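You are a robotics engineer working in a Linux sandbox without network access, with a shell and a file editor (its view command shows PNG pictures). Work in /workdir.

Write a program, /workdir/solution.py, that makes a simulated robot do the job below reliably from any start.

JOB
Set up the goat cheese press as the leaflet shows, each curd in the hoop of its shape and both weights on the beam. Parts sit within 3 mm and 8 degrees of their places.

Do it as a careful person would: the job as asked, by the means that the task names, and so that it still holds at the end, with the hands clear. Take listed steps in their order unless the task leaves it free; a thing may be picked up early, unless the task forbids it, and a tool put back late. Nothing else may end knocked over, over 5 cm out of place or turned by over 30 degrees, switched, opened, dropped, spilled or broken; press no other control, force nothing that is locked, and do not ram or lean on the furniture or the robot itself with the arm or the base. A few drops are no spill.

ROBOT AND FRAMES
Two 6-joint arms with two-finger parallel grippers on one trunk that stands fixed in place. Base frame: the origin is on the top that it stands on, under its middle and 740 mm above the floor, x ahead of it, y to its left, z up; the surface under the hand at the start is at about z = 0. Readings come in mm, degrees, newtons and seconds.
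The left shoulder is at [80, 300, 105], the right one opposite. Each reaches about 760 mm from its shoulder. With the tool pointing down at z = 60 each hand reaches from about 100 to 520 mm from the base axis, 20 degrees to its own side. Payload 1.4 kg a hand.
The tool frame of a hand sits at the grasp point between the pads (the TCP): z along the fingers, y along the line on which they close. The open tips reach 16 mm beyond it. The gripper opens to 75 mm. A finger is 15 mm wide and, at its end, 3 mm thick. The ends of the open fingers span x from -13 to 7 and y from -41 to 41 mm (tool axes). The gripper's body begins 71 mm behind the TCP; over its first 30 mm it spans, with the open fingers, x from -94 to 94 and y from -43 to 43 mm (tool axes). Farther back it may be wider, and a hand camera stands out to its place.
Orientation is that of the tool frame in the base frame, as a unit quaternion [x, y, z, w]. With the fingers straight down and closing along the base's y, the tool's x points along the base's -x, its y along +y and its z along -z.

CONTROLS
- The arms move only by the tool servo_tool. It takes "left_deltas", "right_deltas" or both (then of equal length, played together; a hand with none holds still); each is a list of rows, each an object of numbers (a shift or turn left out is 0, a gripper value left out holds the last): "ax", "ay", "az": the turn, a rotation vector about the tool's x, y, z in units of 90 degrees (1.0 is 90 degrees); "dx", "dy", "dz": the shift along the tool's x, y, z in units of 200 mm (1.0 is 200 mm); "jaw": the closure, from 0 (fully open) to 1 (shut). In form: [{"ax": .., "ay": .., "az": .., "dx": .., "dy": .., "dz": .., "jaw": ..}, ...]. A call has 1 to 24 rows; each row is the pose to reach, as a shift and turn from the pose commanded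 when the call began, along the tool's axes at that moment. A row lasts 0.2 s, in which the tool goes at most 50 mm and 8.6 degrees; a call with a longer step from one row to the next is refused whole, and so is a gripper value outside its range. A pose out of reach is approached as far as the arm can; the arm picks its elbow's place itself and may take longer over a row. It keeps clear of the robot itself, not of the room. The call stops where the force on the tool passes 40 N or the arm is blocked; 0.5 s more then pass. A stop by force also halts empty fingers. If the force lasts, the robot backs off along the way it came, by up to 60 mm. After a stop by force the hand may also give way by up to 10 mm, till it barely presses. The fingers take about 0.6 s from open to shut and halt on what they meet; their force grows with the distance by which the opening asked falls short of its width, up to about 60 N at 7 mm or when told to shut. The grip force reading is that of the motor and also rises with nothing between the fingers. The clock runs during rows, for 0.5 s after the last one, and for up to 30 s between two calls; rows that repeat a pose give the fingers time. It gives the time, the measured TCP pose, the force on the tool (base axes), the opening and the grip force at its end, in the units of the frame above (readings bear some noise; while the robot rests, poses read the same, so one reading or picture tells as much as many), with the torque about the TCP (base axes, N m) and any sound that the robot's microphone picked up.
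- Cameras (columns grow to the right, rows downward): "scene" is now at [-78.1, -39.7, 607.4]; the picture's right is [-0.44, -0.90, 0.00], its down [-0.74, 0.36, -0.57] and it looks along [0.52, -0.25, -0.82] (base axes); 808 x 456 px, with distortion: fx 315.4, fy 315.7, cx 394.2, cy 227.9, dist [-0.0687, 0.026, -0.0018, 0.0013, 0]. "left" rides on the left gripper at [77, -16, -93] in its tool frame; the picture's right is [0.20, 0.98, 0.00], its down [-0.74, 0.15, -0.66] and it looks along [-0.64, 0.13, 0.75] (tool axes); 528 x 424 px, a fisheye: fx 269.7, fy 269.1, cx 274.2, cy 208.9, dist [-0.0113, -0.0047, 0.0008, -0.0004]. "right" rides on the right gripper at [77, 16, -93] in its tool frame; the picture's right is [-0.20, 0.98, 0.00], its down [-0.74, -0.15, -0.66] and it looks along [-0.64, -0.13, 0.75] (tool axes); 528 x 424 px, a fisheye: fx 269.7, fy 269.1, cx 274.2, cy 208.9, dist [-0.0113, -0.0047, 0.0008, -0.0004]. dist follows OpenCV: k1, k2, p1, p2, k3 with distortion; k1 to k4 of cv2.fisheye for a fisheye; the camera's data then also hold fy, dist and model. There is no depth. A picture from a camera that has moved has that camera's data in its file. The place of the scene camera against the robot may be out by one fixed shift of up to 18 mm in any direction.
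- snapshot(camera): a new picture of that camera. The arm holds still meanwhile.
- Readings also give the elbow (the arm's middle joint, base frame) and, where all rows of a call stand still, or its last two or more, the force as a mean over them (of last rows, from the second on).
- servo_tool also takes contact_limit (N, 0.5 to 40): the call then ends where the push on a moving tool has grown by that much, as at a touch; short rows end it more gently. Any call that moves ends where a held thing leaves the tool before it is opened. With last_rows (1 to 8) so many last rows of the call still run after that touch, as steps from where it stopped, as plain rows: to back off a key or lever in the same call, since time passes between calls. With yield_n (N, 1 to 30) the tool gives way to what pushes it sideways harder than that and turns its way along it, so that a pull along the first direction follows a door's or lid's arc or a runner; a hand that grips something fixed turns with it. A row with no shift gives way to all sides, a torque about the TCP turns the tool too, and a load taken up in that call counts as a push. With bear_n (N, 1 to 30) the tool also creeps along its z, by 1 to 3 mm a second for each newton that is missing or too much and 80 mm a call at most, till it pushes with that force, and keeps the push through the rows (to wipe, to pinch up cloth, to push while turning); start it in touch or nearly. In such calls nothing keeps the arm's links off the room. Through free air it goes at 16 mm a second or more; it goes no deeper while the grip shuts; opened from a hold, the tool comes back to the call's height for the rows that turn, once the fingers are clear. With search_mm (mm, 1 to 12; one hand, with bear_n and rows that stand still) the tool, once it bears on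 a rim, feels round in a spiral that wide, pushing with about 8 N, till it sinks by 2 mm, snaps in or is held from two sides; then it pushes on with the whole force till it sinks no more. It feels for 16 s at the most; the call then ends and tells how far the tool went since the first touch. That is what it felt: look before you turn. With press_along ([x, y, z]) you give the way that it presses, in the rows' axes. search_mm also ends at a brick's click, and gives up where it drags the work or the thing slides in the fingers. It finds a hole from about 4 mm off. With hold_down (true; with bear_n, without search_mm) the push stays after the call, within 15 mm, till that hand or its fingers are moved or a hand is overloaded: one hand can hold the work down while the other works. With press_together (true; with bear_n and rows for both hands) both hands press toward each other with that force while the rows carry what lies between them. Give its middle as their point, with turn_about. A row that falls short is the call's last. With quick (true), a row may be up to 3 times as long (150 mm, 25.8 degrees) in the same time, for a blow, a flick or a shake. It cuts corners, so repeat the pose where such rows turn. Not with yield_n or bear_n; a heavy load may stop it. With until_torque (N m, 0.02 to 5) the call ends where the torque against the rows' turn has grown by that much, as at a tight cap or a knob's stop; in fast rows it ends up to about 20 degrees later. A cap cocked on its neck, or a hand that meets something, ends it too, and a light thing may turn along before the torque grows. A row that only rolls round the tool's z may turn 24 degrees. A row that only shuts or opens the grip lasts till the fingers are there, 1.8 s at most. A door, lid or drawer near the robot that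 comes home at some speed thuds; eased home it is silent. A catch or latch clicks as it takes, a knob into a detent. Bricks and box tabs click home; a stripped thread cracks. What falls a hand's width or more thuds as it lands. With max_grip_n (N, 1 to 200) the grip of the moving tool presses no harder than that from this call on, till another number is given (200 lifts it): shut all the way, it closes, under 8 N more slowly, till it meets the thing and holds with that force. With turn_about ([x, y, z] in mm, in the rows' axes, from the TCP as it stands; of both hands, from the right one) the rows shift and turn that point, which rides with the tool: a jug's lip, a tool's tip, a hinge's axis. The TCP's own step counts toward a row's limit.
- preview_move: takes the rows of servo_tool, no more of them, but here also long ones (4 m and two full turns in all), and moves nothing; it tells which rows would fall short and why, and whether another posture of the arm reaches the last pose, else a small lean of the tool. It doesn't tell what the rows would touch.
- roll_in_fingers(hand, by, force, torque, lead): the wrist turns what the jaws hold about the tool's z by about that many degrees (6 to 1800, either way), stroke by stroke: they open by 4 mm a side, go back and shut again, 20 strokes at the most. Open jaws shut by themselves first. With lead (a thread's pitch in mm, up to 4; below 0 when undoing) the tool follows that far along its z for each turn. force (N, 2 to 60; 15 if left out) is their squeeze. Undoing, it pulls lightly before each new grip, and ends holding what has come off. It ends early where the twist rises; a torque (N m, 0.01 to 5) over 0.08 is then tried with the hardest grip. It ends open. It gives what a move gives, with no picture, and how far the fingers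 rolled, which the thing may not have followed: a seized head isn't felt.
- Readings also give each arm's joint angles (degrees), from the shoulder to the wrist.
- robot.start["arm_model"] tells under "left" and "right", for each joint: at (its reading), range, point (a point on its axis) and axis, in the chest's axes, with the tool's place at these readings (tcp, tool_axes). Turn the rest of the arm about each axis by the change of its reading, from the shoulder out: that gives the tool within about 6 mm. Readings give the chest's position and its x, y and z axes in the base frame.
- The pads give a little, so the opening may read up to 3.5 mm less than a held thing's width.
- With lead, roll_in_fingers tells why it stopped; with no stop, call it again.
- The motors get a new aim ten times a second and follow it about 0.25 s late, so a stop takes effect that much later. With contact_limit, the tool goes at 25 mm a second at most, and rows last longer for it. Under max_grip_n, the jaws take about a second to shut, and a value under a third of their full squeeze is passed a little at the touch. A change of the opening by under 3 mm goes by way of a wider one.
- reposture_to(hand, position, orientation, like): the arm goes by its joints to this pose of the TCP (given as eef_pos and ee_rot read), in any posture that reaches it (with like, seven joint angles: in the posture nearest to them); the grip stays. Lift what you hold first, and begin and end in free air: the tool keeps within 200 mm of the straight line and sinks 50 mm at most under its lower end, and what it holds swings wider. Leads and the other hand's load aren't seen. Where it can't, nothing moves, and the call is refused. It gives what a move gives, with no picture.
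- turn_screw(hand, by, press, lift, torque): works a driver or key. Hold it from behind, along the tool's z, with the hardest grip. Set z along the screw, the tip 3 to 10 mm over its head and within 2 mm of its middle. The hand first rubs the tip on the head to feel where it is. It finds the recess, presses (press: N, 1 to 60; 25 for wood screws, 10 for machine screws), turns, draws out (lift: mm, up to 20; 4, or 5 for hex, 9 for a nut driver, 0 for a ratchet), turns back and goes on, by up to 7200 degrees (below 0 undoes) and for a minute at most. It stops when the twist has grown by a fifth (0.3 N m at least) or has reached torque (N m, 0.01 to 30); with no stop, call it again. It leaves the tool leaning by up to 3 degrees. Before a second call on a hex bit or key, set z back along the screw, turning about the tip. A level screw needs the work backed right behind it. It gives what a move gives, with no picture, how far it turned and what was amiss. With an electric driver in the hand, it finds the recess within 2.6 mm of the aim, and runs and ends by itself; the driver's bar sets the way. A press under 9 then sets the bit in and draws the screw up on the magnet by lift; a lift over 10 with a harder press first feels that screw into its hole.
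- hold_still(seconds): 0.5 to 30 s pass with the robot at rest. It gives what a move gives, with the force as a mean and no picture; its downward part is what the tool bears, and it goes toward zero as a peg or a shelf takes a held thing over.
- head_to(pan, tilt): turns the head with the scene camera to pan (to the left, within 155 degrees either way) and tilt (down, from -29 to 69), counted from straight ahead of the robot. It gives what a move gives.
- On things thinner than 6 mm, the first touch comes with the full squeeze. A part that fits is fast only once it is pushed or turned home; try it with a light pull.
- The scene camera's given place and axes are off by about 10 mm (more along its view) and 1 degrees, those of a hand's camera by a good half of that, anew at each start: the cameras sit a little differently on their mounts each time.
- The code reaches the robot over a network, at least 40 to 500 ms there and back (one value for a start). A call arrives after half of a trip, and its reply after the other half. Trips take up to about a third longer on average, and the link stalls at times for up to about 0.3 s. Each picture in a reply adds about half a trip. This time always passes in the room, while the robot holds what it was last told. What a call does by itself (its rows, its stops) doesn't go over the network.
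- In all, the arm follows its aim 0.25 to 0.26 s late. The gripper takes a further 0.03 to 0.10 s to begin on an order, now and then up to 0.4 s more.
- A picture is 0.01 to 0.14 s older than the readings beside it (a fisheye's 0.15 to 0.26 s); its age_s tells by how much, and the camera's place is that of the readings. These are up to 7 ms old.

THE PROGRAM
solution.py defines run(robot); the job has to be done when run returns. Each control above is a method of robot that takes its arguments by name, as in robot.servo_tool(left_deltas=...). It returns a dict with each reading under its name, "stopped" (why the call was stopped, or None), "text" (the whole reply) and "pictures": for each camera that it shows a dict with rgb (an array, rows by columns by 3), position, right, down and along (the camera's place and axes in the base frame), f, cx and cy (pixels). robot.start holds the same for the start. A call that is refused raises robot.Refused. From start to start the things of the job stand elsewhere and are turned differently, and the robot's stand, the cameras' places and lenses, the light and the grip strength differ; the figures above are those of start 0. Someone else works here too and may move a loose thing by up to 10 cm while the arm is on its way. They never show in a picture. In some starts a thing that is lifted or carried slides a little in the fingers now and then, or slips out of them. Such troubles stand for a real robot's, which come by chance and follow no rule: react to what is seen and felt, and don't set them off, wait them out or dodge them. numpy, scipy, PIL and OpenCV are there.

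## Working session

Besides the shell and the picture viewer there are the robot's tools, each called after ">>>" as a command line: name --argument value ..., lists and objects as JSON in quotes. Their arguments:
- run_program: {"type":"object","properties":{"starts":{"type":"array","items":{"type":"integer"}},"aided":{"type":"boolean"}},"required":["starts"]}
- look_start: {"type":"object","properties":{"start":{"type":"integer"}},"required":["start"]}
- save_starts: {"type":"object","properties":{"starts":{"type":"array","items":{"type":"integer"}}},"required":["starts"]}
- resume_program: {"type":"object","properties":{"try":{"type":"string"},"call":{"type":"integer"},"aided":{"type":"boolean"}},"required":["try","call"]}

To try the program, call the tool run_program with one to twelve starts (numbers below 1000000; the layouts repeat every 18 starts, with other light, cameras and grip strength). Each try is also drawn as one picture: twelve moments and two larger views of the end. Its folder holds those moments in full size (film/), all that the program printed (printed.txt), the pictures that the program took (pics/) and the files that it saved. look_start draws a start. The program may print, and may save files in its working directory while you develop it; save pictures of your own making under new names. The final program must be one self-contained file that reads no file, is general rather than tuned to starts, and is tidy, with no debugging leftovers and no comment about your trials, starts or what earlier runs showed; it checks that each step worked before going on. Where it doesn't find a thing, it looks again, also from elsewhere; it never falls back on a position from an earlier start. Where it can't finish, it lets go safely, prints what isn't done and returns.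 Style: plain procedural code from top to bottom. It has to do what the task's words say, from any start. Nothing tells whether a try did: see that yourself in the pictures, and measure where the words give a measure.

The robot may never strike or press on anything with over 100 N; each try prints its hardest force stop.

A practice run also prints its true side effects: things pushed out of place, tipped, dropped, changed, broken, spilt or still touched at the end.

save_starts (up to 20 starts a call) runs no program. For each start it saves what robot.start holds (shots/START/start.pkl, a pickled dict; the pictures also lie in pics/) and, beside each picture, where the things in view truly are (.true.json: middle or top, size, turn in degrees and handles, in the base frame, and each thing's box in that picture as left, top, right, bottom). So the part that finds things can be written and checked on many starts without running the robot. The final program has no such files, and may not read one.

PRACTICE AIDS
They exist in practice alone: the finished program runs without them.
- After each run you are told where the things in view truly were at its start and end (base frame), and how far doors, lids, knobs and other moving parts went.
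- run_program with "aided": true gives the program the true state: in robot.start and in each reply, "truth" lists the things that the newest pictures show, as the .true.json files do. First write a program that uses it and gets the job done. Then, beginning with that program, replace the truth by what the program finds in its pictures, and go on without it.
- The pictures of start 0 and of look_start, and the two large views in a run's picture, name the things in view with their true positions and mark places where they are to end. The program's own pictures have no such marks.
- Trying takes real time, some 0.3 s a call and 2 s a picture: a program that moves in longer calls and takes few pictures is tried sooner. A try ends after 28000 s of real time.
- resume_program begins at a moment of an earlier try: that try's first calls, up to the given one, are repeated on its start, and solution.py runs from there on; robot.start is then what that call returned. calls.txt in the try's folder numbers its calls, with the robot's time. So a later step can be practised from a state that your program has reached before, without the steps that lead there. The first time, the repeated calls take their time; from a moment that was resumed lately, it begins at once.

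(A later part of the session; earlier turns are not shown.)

```bash
cd /workdir/dev; wc -l p*.py
```

```text
  429 p1_geom.py
  502 p2_see.py
  303 p3_plan.py
  616 p4_job.py
 1850 total
```

```bash
cd /workdir/dev; cat p1_geom.py
```

```text
"""Sets up the goat cheese press with the right arm.

The hand's readings are off by millimetres and degrees, so every picture of the hand camera is
matched against edge models of the parts. One Kalman filter holds the arm's calibration, the
poses of the parts and the pose of the part in the fingers. Lengths are in mm, angles in radians.
"""
import cv2
import numpy as np
from scipy.spatial import ConvexHull
from scipy.spatial.transform import Rotation

DEG = np.pi / 180
UP = np.array([0.0, 0.0, 1.0])
TOOL_DOWN = np.diag([-1.0, 1.0, -1.0])


# ---------------------------------------------------------------- poses

def turn(vector):
    return Rotation.from_rotvec(vector).as_matrix()


def turn_of(matrix):
    return Rotation.from_matrix(matrix).as_rotvec()


def pose(rotation, position):
    rotation, position = np.asarray(rotation, float), np.asarray(position, float)
    out = np.zeros(np.broadcast_shapes(rotation.shape[:-2], position.shape[:-1]) + (4, 4))
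    out[..., :3, :3], out[..., :3, 3], out[..., 3, 3] = rotation, position, 1
    return out


def upright(x, y, z, yaw=0.0):
    return pose(turn(UP * yaw), [x, y, z])


def inverse(T):
    back = np.swapaxes(T[..., :3, :3], -1, -2)
    return pose(back, -(back @ T[..., :3, 3:])[..., 0])


def carry(T, points):
    return points @ np.swapaxes(T[..., :3, :3], -1, -2) + T[..., None, :3, 3]


def nudge(step):
    """The pose of a six-vector (shift, turn)."""
    return pose(turn(step[..., 3:]), step[..., :3])


def step_of(T):
    return np.concatenate([T[..., :3, 3], turn_of(T[..., :3, :3])], -1)


def raised(T, height):
    return pose(T[:3, :3], T[:3, 3] + UP * height)


def yaw_of(T):
    return np.arctan2(T[1, 0] - T[0, 1], T[0, 0] + T[1, 1])


def tilt_of(T):
    return np.arccos(np.clip(T[2, 2], -1, 1))


def wrap(angle, period=2 * np.pi):
    return (angle + period / 2) % period - period / 2


def unit(vectors):
    return vectors / (np.linalg.norm(vectors, axis=-1, keepdims=True) + 1e-12)


def spread(shift, angle):
    """Six standard deviations from three in mm and three in degrees."""
    return np.concatenate([np.broadcast_to(shift, 3), np.broadcast_to(angle, 3) * DEG])


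# ---------------------------------------------------------------- models of the parts

# Outlines are (half length, half width, corner radius); a radius of None is an ellipse.
SHAPES = {'round': (28.5, 28.5, None), 'oval': (35.0, 22.5, None), 'square': (26.0, 26.0, 10.3)}
SYMMETRY = {'round': 0.0, 'oval': np.pi, 'square': np.pi / 2}
RING_PLACES = {'round': -78.0, 'oval': 1.0, 'square': 78.0}
SLAB_TOP, ROD_TOP, ROD_PLACE, PEG_PLACE = 22.0, 152.0, 140.0, 45.0
TRAY_FLOOR, BOARD_TOP = 4.0, 8.0

# Colours of top faces, as multiples of the table's colour.
WHITE, STEEL, CREAM = (2.3, 2.2, 2.1), (1.45, 1.4, 1.35), (2.3, 2.05, 1.6)
BLUE, WOOD, BROWN, BLACK = (0.75, 1.1, 1.75), (2.0, 1.45, 0.9), (1.2, 0.78, 0.58), (0.5, 0.48, 0.49)


def circle(radius):
    return (radius, radius, None)


def outline(shape, offset, counts):
    """Points and outward normals round a shape that has grown by offset."""
    a, b, r = shape
    if r is None:
        t = (np.arange(counts[0]) + 0.5) * 2 * np.pi / counts[0]
        a, b = a + offset, b + offset
        return np.c_[a * np.cos(t), b * np.sin(t)], unit(np.c_[b * np.cos(t), a * np.sin(t)])
    r = max(r + offset, 0) if r else 0
    half = np.array([a, b]) + offset
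    points, normals = [], []
    for side, corner in enumerate([(1, 1), (-1, 1), (-1, -1), (1, -1)]):
        out = np.array([np.cos(side * np.pi / 2), np.sin(side * np.pi / 2)])
        n = counts[1 - side % 2]
        along = ((np.arange(n) + 0.5) / n * 2 - 1) * (half[1 - side % 2] - r)
        points.append(out * half[side % 2] + np.outer(along, [-out[1], out[0]]))
        normals.append(np.tile(out, (n, 1)))
        if r:
            t = (side + (np.arange(counts[2]) + 0.5) / counts[2]) * np.pi / 2
            arc = np.c_[np.cos(t), np.sin(t)]
            points.append((half - r) * corner + r * arc)
            normals.append(arc)
    return np.vstack(points), np.vstack(normals)


def new_model(symmetry, mass, colour):
    return dict(rings=[], walls=[], solids=[], skin=[], symmetry=symmetry, mass=mass, colour=colour)


def add_edges(model, shape, counts, profile, centre=(0, 0), colour=None, skip=()):
    """Adds the edges of a profile of (offset, height) swept round a shape.

    The profile runs up the outside and then inward; its two ends only give directions."""
    colour = colour or model['colour']
    profile = np.array(profile, float)
    faces = unit(np.diff(profile, axis=0))[:, ::-1] * [1, -1]
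    for i in range(1, len(profile) - 1):
        offset, z = profile[i]
        if faces[i, 0] > 0.99 and profile[i + 1, 1] - z > 5 and shape[2] != 0:
            points, normals = outline(shape, profile[i + 1, 0], (72,) if shape[2] is None else (1, 1, 16))
            count = int(np.clip((profile[i + 1, 1] - z) // 5, 2, 14))
            heights = np.linspace(z, profile[i + 1, 1], count + 2)[1:-1]
            model['walls'].append((points + centre, normals, heights, colour))
        if i not in skip:
            points, normals = outline(shape, offset, counts)
            one = np.ones((len(points), 1))
            model['rings'].append(np.hstack([
                points + centre, z * one, normals[:, ::-1] * [-1, 1], 0 * one,
                normals * faces[i - 1, 0], faces[i - 1, 1] * one,
                normals * faces[i, 0], faces[i, 1] * one, one * colour]))


def add_solid(model, shape, offset, foot, top, centre=(0, 0), hole=None, colour=None):
    """Adds a prism, a little inside the true surface, that hides things and is in the hand's way."""
    def planes(grown):
        points, normals = outline(shape, grown, (24,) if shape[2] is None else (1, 1, 3))
        return np.c_[normals, 0 * normals[:, 0], -((points + centre) * normals).sum(1)]
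    model['solids'].append(dict(
        planes=np.vstack([planes(offset - 0.5), [0, 0, -1, foot + 0.3], [0, 0, 1, 0.3 - top]]),
        hole=None if hole is None else planes(hole + 0.5), colour=colour or model['colour']))
    counts = (16,) if shape[2] is None else (int(shape[0] // 5) + 1, int(shape[1] // 5) + 1, 1)
    points = outline(shape, offset, counts)[0] + centre
    model['skin'] += [np.c_[points, np.full(len(points), z)] for z in (foot, top)]


def finish(model, top_face, shade):
    """top_face is (shape, offset, height): the face by which the part is first found."""
    model['rings'], model['skin'] = np.vstack(model['rings']), np.vstack(model['skin'])
    model['height'] = model['skin'][:, 2].max()
    model['radius'] = np.hypot(*model['skin'][:, :2].T).max() + 2
    model['top_face'], model['shade'] = top_face, shade
    return model


def leaflet_model():
    """A sheet that leans back along its own y, with its foot on the x axis."""
    m, up_sheet = new_model(2 * np.pi, 0.1, WHITE), np.array([0, 150.0, 260.0])
    face = unit(np.cross([1, 0, 0], up_sheet))
    corners = np.array([(x, 0, 4.5) for x in (-210, 210, 210, -210)]) + np.outer([0, 0, 1, 1], up_sheet)
    planes = [np.r_[face, -face @ corners[0] + 0.5], np.r_[-face, face @ corners[0] - 60]]
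    for a, b in zip(corners, np.roll(corners, -1, 0)):
        out = unit(np.cross(b - a, face))
        points = np.linspace(a, b, 32)[1:-1]
        m['rings'].append(np.hstack([points, np.tile(np.r_[unit(b - a), -face, face, WHITE], (30, 1))]))
        m['skin'].append(points)
        planes.append(np.r_[out, -out @ a + 0.5])
    m['solids'].append(dict(planes=np.array(planes), hole=None, colour=WHITE))
    return finish(m, (None, 0, 0), 'white')


def build_models():
    models = {'leaflet': leaflet_model()}

    m, slab = new_model(np.pi, 2.2, WHITE), (157.6, 59.6, 0)
    add_edges(m, slab, (76, 24), [(-9, 0.9), (-1.1, 0.9), (0, 21.5), (-9, 21.5)])
    add_solid(m, slab, -0.6, 0.9, 21.5)
    for at in [(ROD_PLACE, 0), (-ROD_PLACE, 0)]:
        add_edges(m, circle(5), (10,), [(3, 25), (0, 25), (0, 148), (-2.2, 151.6), (-5, 151.6)],
                  at, STEEL, skip=(1, 2))
        add_edges(m, circle(9), (12,), [(-3, 22.3), (0, 22.3), (0, 25), (-3, 25)], at, STEEL, skip=(2,))
        add_solid(m, circle(5), 0, 22, ROD_TOP - 1, at, colour=STEEL)
    for at in [(90, 54.4), (-90, 54.4), (90, -54.4), (-90, -54.4), (124.5, 25), (-124.5, -25)]:
        add_edges(m, circle(3), (8,), [(-1, 22), (0, 22), (0, 28), (-1, 28)], at, STEEL, skip=(1, 2))
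    models['base'] = finish(m, (slab, 0, 22), 'white')

    m, rim = new_model(2 * np.pi, 0.2, WHITE), (120.5, 50.0, 12.6)
    add_edges(m, rim, (32, 12, 3), [(-9, 0.9), (-0.1, 0.9), (0, 15.2), (-2.9, 15.2), (-2.9, 4.2), (-9, 4.2)])
    for name, shape in SHAPES.items():
        add_edges(m, shape, (32,) if shape[2] is None else (6, 6, 2),
                  [(4, 4), (4, 8.1), (2.6, 8.1), (1.2, 6.3), (0.7, 4.4), (-5, 4.4)], (RING_PLACES[name], 0), skip=(2,))
        add_solid(m, shape, 4, TRAY_FLOOR, 8, (RING_PLACES[name], 0), hole=1.3)
    add_solid(m, rim, 0, 0.9, 15, hole=-3)
    add_solid(m, rim, 0, 0.9, TRAY_FLOOR)
    models['tray'] = finish(m, (rim, 0, 15), 'white')

    m, bar = new_model(np.pi, 0.17, WOOD), (158.0, 24.0, 0)
    add_edges(m, bar, (50, 8), [(-9, 0.5), (-0.2, 0.5), (0, 16.1), (-9, 16.1)])
    add_solid(m, bar, 0, 0.5, 16)
    for side in (1, -1):
        add_edges(m, circle(5.9), (14,), [(3, 16), (0, 16), (0, 0)], (side * ROD_PLACE, 0))
        add_edges(m, circle(4.45), (10,), [(3, 16), (0, 16), (0, 37), (-2, 37)], (side * PEG_PLACE, 0), STEEL,
                  skip=(2,))
        add_solid(m, circle(4.45), 0, 16, 40, (side * PEG_PLACE, 0), colour=STEEL)
    models['beam'] = finish(m, (bar, 0, 16), 'wood')

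    m, plank = new_model(np.pi, 0.1, BROWN), (124.4, 42.0, 0)
    add_edges(m, plank, (30, 12), [(-9, 1.5), (0, 1.5), (0, BOARD_TOP), (-9, BOARD_TOP)])
    add_solid(m, plank, 0, 1.5, BOARD_TOP)
    models['board'] = finish(m, (plank, 0, BOARD_TOP), 'brown')

    m = new_model(0.0, 0.5, BLACK)
    add_edges(m, circle(27.5), (40,), [(-9, 0.9), (-0.2, 0.9), (0, 29.8), (-9, 29.8)])
    add_edges(m, circle(7), (14,), [(3, 30.5), (0, 30.5), (0, 0)])
    add_solid(m, circle(27.4), 0, 0.9, 29.8)
    models['first weight'] = models['second weight'] = finish(m, (circle(27.5), 0, 25), 'black')

    for name, shape in SHAPES.items():
        counts = (48,) if shape[2] is None else (8, 8, 4)
        m = new_model(SYMMETRY[name], 0.04, BLUE)
        add_edges(m, shape, counts,
                  [(-9, 0.8), (-0.4, 0.8), (0, 7.4), (-3.7, 7.4), (-3.7, 13.0), (-5.3, 15.3), (-15, 15.3)])
        add_solid(m, shape, 0, 0.8, 7.3)
        add_solid(m, shape, -3.8, 7, 13.6)
        models[name + ' plate'] = finish(m, (shape, 0, 9), 'blue')

        m = new_model(SYMMETRY[name], 0.03, WHITE)
        add_edges(m, shape, counts, [(-9, 0.3), (-0.2, 0.3), (0, 50.4), (-1.8, 50.4), (-1.8, 0), (0, 0)], skip=(4,))
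        add_solid(m, shape, 0, 0.3, 50.2, hole=-2)
        models[name + ' hoop'] = finish(m, (shape, -1.2, 50), 'rim')

        m = new_model(SYMMETRY[name], 0.06, CREAM)
        add_edges(m, shape, counts, [(-15, 0.3), (-7, 0.3), (-4.4, 3.3), (-4.4, 27.2), (-7, 30.3), (-15, 30.3)])
        add_solid(m, shape, -4.4, 3.4, 27.2)
        add_solid(m, shape, -7, 0, 30)
        models[name + ' curd'] = finish(m, (shape, -4.3, 28), 'cream')
        # In the shade of its hoop only the top face of a curd shows.
        m['sunk'] = new_model(SYMMETRY[name], 0.06, CREAM)
        add_edges(m['sunk'], shape, counts, [(-7, 20), (-7, 30.3), (-15, 30.3)])
        add_solid(m['sunk'], shape, -7, 0, 30)
        finish(m['sunk'], (shape, -7, 30), 'cream')

        m = new_model(SYMMETRY[name], 0.03, WOOD)
        add_edges(m, shape, counts, [(-15, 0.8), (-4.2, 0.8), (-3.9, 12.1), (-15, 12.1)])
        add_edges(m, circle(10.9), (20,), [(5, 12.1), (0, 12.1), (0, 39.6), (-5, 39.6)])
        add_solid(m, shape, -4, 0.8, 12.1)
        add_solid(m, circle(10.9), 0, 12, 39.8)
        models[name + ' follower'] = finish(m, (shape, -3.9, 12), 'wood')
    return models


MODELS = build_models()
NAMES = list(MODELS)

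PINCH = np.array([0.5, 0.0, 12.0])
# The finger on the tool's +y side, with y counted from its pad: two convex pieces.
FINGER_PIECES = [
    np.array([(7, 0, 16.5), (7, 3, 16), (-5, 0, 16), (-5, 3, 15), (7, 7.5, -11), (7, 0, -11),
              (-30, 0, -11), (-30, 4, -11)], float),
    np.array([(7, 7.5, -11), (7, 0, -11), (-30, 0, -11), (-30, 4, -11), (7, 25.5, -52), (7, 26, -66),
              (7, 0, -66), (-62, 0, -48), (-62, 20, -60), (-62, 0, -66)], float)]
FINGER_PLANES = [ConvexHull(piece).equations for piece in FINGER_PIECES]
# Stretches of its outline that the hand camera sees, as (from, to, number of points).
FINGER_EDGES = [((6.9, 3.8, 10.4), (7.1, 6.8, -7.3), 8), ((7.1, 9.2, -15.5), (7.1, 22.2, -46.5), 14),
                ((6.9, 1.7, 16.4), (6.9, 1.7, 16.4), 1), ((4.0, 0.3, 16.4), (-2.5, -0.1, 15.4), 3),
                ((-6.5, -0.1, 13.1), (-32.6, 1.2, -15.4), 16)]


def gripper_model(opening):
    """The fingers and their rail as solids, a little too large, for hiding edges."""
    solids = []
    for side in (1, -1):
        for planes in FINGER_PLANES:
            planes = planes * [1, side, 1, 1]
            planes[:, 3] -= planes[:, 1] * side * opening / 2 + 1.2
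            solids.append(dict(planes=planes, hole=None, colour=BLACK))
    rail = [(1, 0, 0, -12), (-1, 0, 0, -94), (0, 1, 0, -70), (0, -1, 0, -70), (0, 0, 1, 60), (0, 0, -1, -200)]
    solids.append(dict(planes=np.array(rail, float), hole=None, colour=BLACK))
    return dict(solids=solids, radius=400, height=0)


def gripper_balls(opening):
    """Balls (x, y, z, radius) in the tool frame that stand for the hand when ways are planned."""
    finger = [(5, 1.5, 14.5, 1.8), (-3, 1.5, 14, 1.8), (5, 2, 7, 2.3), (-10, 2, 6, 2.3), (4, 3, -1, 3),
              (-17, 2, -2, 3), (3, 4, -10, 4), (-11, 3, -10, 4), (-25, 3, -11, 4), (1, 7, -21, 6),
              (-15, 5, -21, 6), (-33, 4, -22, 6), (0, 11, -32, 7), (-14, 9, -32, 7), (-28, 7, -32, 7),
              (-42, 6, -33, 7), (0, 15, -42, 7), (-14, 13, -43, 8), (-30, 10, -44, 9), (-49, 9, -44, 9),
              (0, 18.5, -52, 7), (0, 19, -62, 7), (-14, 17, -58, 9), (-30, 16, -60, 10), (-50, 15, -60, 11),
              (-5, 17, -74, 10), (-25, 17, -76, 10), (-50, 17, -76, 10), (-75, 17, -76, 11)]
    finger = np.array(finger, float) + [0, opening / 2, 0, 0]
    body = [(x, y, -86, 16) for x in (-80, -57, -33, -9) for y in (-32, -11, 11, 32)]
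    sliders = [(x, y, -69, 10) for x in (-84, -66, -48, -20, -2) for y in (-32, -16, 0, 16, 32)]
    motor = [(-44.5, 0, z, 33) for z in (-110, -135, -160)] + [(-95, 0, -166, 32)]
    camera = [(82, 17, -98, 19), (60, 13, -106, 11), (40, 10, -113, 10), (20, 7, -120, 10), (0, 4, -127, 10)]
    return np.vstack([finger, finger * [1, -1, 1, 1], body, sliders, motor, camera])


# ---------------------------------------------------------------- the arm

TIGHTEST_ELBOW = 155 * DEG
CAL_SIZE = 22
# Joint offsets, sag of joints 2 to 5 per N m, the shift and turn of the foot and those of the hand.
CAL_MEAN = np.r_[np.zeros(6), np.array([0.05, 0.45, 0.45, 1.0]) * DEG, np.zeros(12)]
CAL_SPREAD = np.r_[np.array([2, 1, 1, 3, 2.5, 3, 0.15, 0.15, 0.3, 1]) * DEG,
                   spread(15, 0.6), spread(0.7, 0.4)]


def read_arm(start):
    """The sizes and ranges of the right arm."""
    given = start['arm_model']['right']
    points = np.array(given['point']) + start['chest position']
    at, axes = np.radians(given['at']), np.array(given['tool_axes'])
    out = np.array([np.cos(at[0]), np.sin(at[0]), 0])
    fore = points[4] - points[3]
    tcp = np.array(given['tcp']) + start['chest position']
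    tool = np.array([(tcp - points[6]) @ axes[0], 0, (tcp - points[5]) @ axes[2]])
    ranges = np.radians(given['range'])[[0, 1, 3, 4, 5, 6]]
    ranges[2, 1] = min(ranges[2, 1], TIGHTEST_ELBOW)
    return dict(foot=points[0] * [1, 1, 0], shoulder=((points[1] - points[0]) @ out, points[1, 2]),
                upper=np.linalg.norm(points[3] - points[1]), fore=np.linalg.norm(fore),
                crook=np.arctan2(fore @ out, fore[2]) - at[1] - at[3], tool=tool,
                link=np.linalg.norm(tcp - tool @ axes - points[4]), ranges=ranges)


def forward(arm, q):
    """Tool poses of joint angles, with the places of shoulder, elbow, wrist joint and wrist."""
    q1, q2, q3, q4, q5, q6 = np.moveaxis(q, -1, 0)
    out = np.stack([np.cos(q1), np.sin(q1), 0 * q1], -1)
    across = np.cross(UP, out)

    def pointing(pitch):
        return out * np.sin(pitch)[..., None] + UP * np.cos(pitch)[..., None]
    shoulder = arm['foot'] + out * arm['shoulder'][0] + UP * arm['shoulder'][1]
    elbow = shoulder + arm['upper'] * pointing(q2)
    joint = elbow + arm['fore'] * pointing(q2 + q3 + arm['crook'])
    link = pointing(q2 + q3 + q4)
    wrist = joint + arm['link'] * link
    z = link * np.sin(q5)[..., None] + across * np.cos(q5)[..., None]
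    x0 = np.cross(across, link)
    x = x0 * np.cos(q6)[..., None] + np.cross(z, x0) * np.sin(q6)[..., None]
    axes = np.stack([x, np.cross(z, x), z], -1)
    return pose(axes, wrist + axes @ arm['tool']), np.stack([shoulder, elbow, joint, wrist], -2)


def joints_for(arm, T):
    """Joint angles of tool poses, and how far they keep from their ends (below 0: out of reach)."""
    x, z = T[..., :3, 0], T[..., :3, 2]
    wrist = T[..., :3, 3] - T[..., :3, :3] @ arm['tool'] - arm['foot']
    q1 = np.arctan2(wrist[..., 1], wrist[..., 0])
    out = np.stack([np.cos(q1), np.sin(q1), 0 * q1], -1)
    across = np.cross(UP, out)
    q5 = np.arccos(np.clip((z * across).sum(-1), -1, 1))
    pitch = np.arctan2((z * out).sum(-1), z[..., 2]) % (2 * np.pi)
    x0 = out * np.cos(pitch)[..., None] - UP * np.sin(pitch)[..., None]
    q6 = np.arctan2((x * np.cross(z, x0)).sum(-1), (x * x0).sum(-1))
    r = (wrist * out).sum(-1) - arm['link'] * np.sin(pitch) - arm['shoulder'][0]
    h = wrist[..., 2] - arm['link'] * np.cos(pitch) - arm['shoulder'][1]
    a, b = arm['upper'], arm['fore']
    bend = np.arccos(np.clip((r * r + h * h - a * a - b * b) / (2 * a * b), -1, 1))
    q2 = np.arctan2(r, h) - np.arctan2(b * np.sin(bend), a + b * np.cos(bend))
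    q3 = bend - arm['crook']
    q = np.stack([q1, q2, q3, pitch - q2 - q3, q5, q6], -1)
    room = np.minimum(q - arm['ranges'][:, 0], arm['ranges'][:, 1] - q).min(-1)
    return q, np.minimum(room, (bend - 12 * DEG) / 2)


def joint_errors(W, q, cal):
    """What the joints truly stand at, less their readings: fixed offsets and sag under weight."""
    T, places = forward(W['arm'], q)
    shoulder, elbow, joint, wrist = np.moveaxis(places, -2, 0)
    tcp = T[..., :3, 3]
    weights = [((shoulder + elbow) / 2, 1.2), ((elbow + joint) / 2, 1.0), (joint, 0.5),
               ((wrist + tcp) / 2, 0.9), (tcp, W['load'])]
    across = np.stack([-np.sin(q[..., 0]), np.cos(q[..., 0]), 0 * q[..., 0]], -1)
    swing = np.cross(across, unit(wrist - joint))
    errors = cal[..., :6] + 0 * q
    for i, (at, axis, first) in enumerate([(shoulder, across, 0), (elbow, across, 1), (joint, across, 3),
                                           (wrist, swing, 3)]):
        torque = sum((np.cross(c - at, -UP) * axis).sum(-1) * mass for c, mass in weights[first:]) * 9.81e-3
        errors[..., 1 + i] += cal[..., 6 + i] * torque
    return errors


def calibrated(W, reading, cal):
    """The true tool pose that belongs to a read one."""
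    q = joints_for(W['arm'], reading)[0]
    return nudge(cal[..., 10:16]) @ forward(W['arm'], q + joint_errors(W, q, cal))[0] @ nudge(cal[..., 16:22])


def calibration_slopes(W, reading, mount):
    """How a frame on the hand moves with each figure of the calibration."""
    steps = np.diag(CAL_SPREAD * 1e-3)
    here = calibrated(W, reading, W['cal']) @ mount
    return (step_of(inverse(here) @ calibrated(W, reading, W['cal'] + steps) @ mount) / steps.sum(1)[:, None]).T


def joints_to_read(W, T):
    """The joint readings at which the tool truly has the pose T, and their room."""
    cal = W['cal']
    true = joints_for(W['arm'], inverse(nudge(cal[10:16])) @ T @ inverse(nudge(cal[16:22]) @ nudge(W['play'])))[0]
    q = true - joint_errors(W, true - cal[:6], cal)
    ranges = W['arm']['ranges']
    bend = np.minimum(q[..., 2], true[..., 2]) + W['arm']['crook']
    return q, np.minimum(np.minimum(q - ranges[:, 0], ranges[:, 1] - q).min(-1), (bend - 12 * DEG) / 2)


def tool_pose(W):
    return calibrated(W, W['reading'], W['cal']) @ nudge(W['play'])


def part_pose(W, name):
    """The pose of a part in the room; that of a held part is kept in the tool frame."""
    return tool_pose(W) @ W['poses'][name] if name == W['held'] else W['poses'][name]
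```

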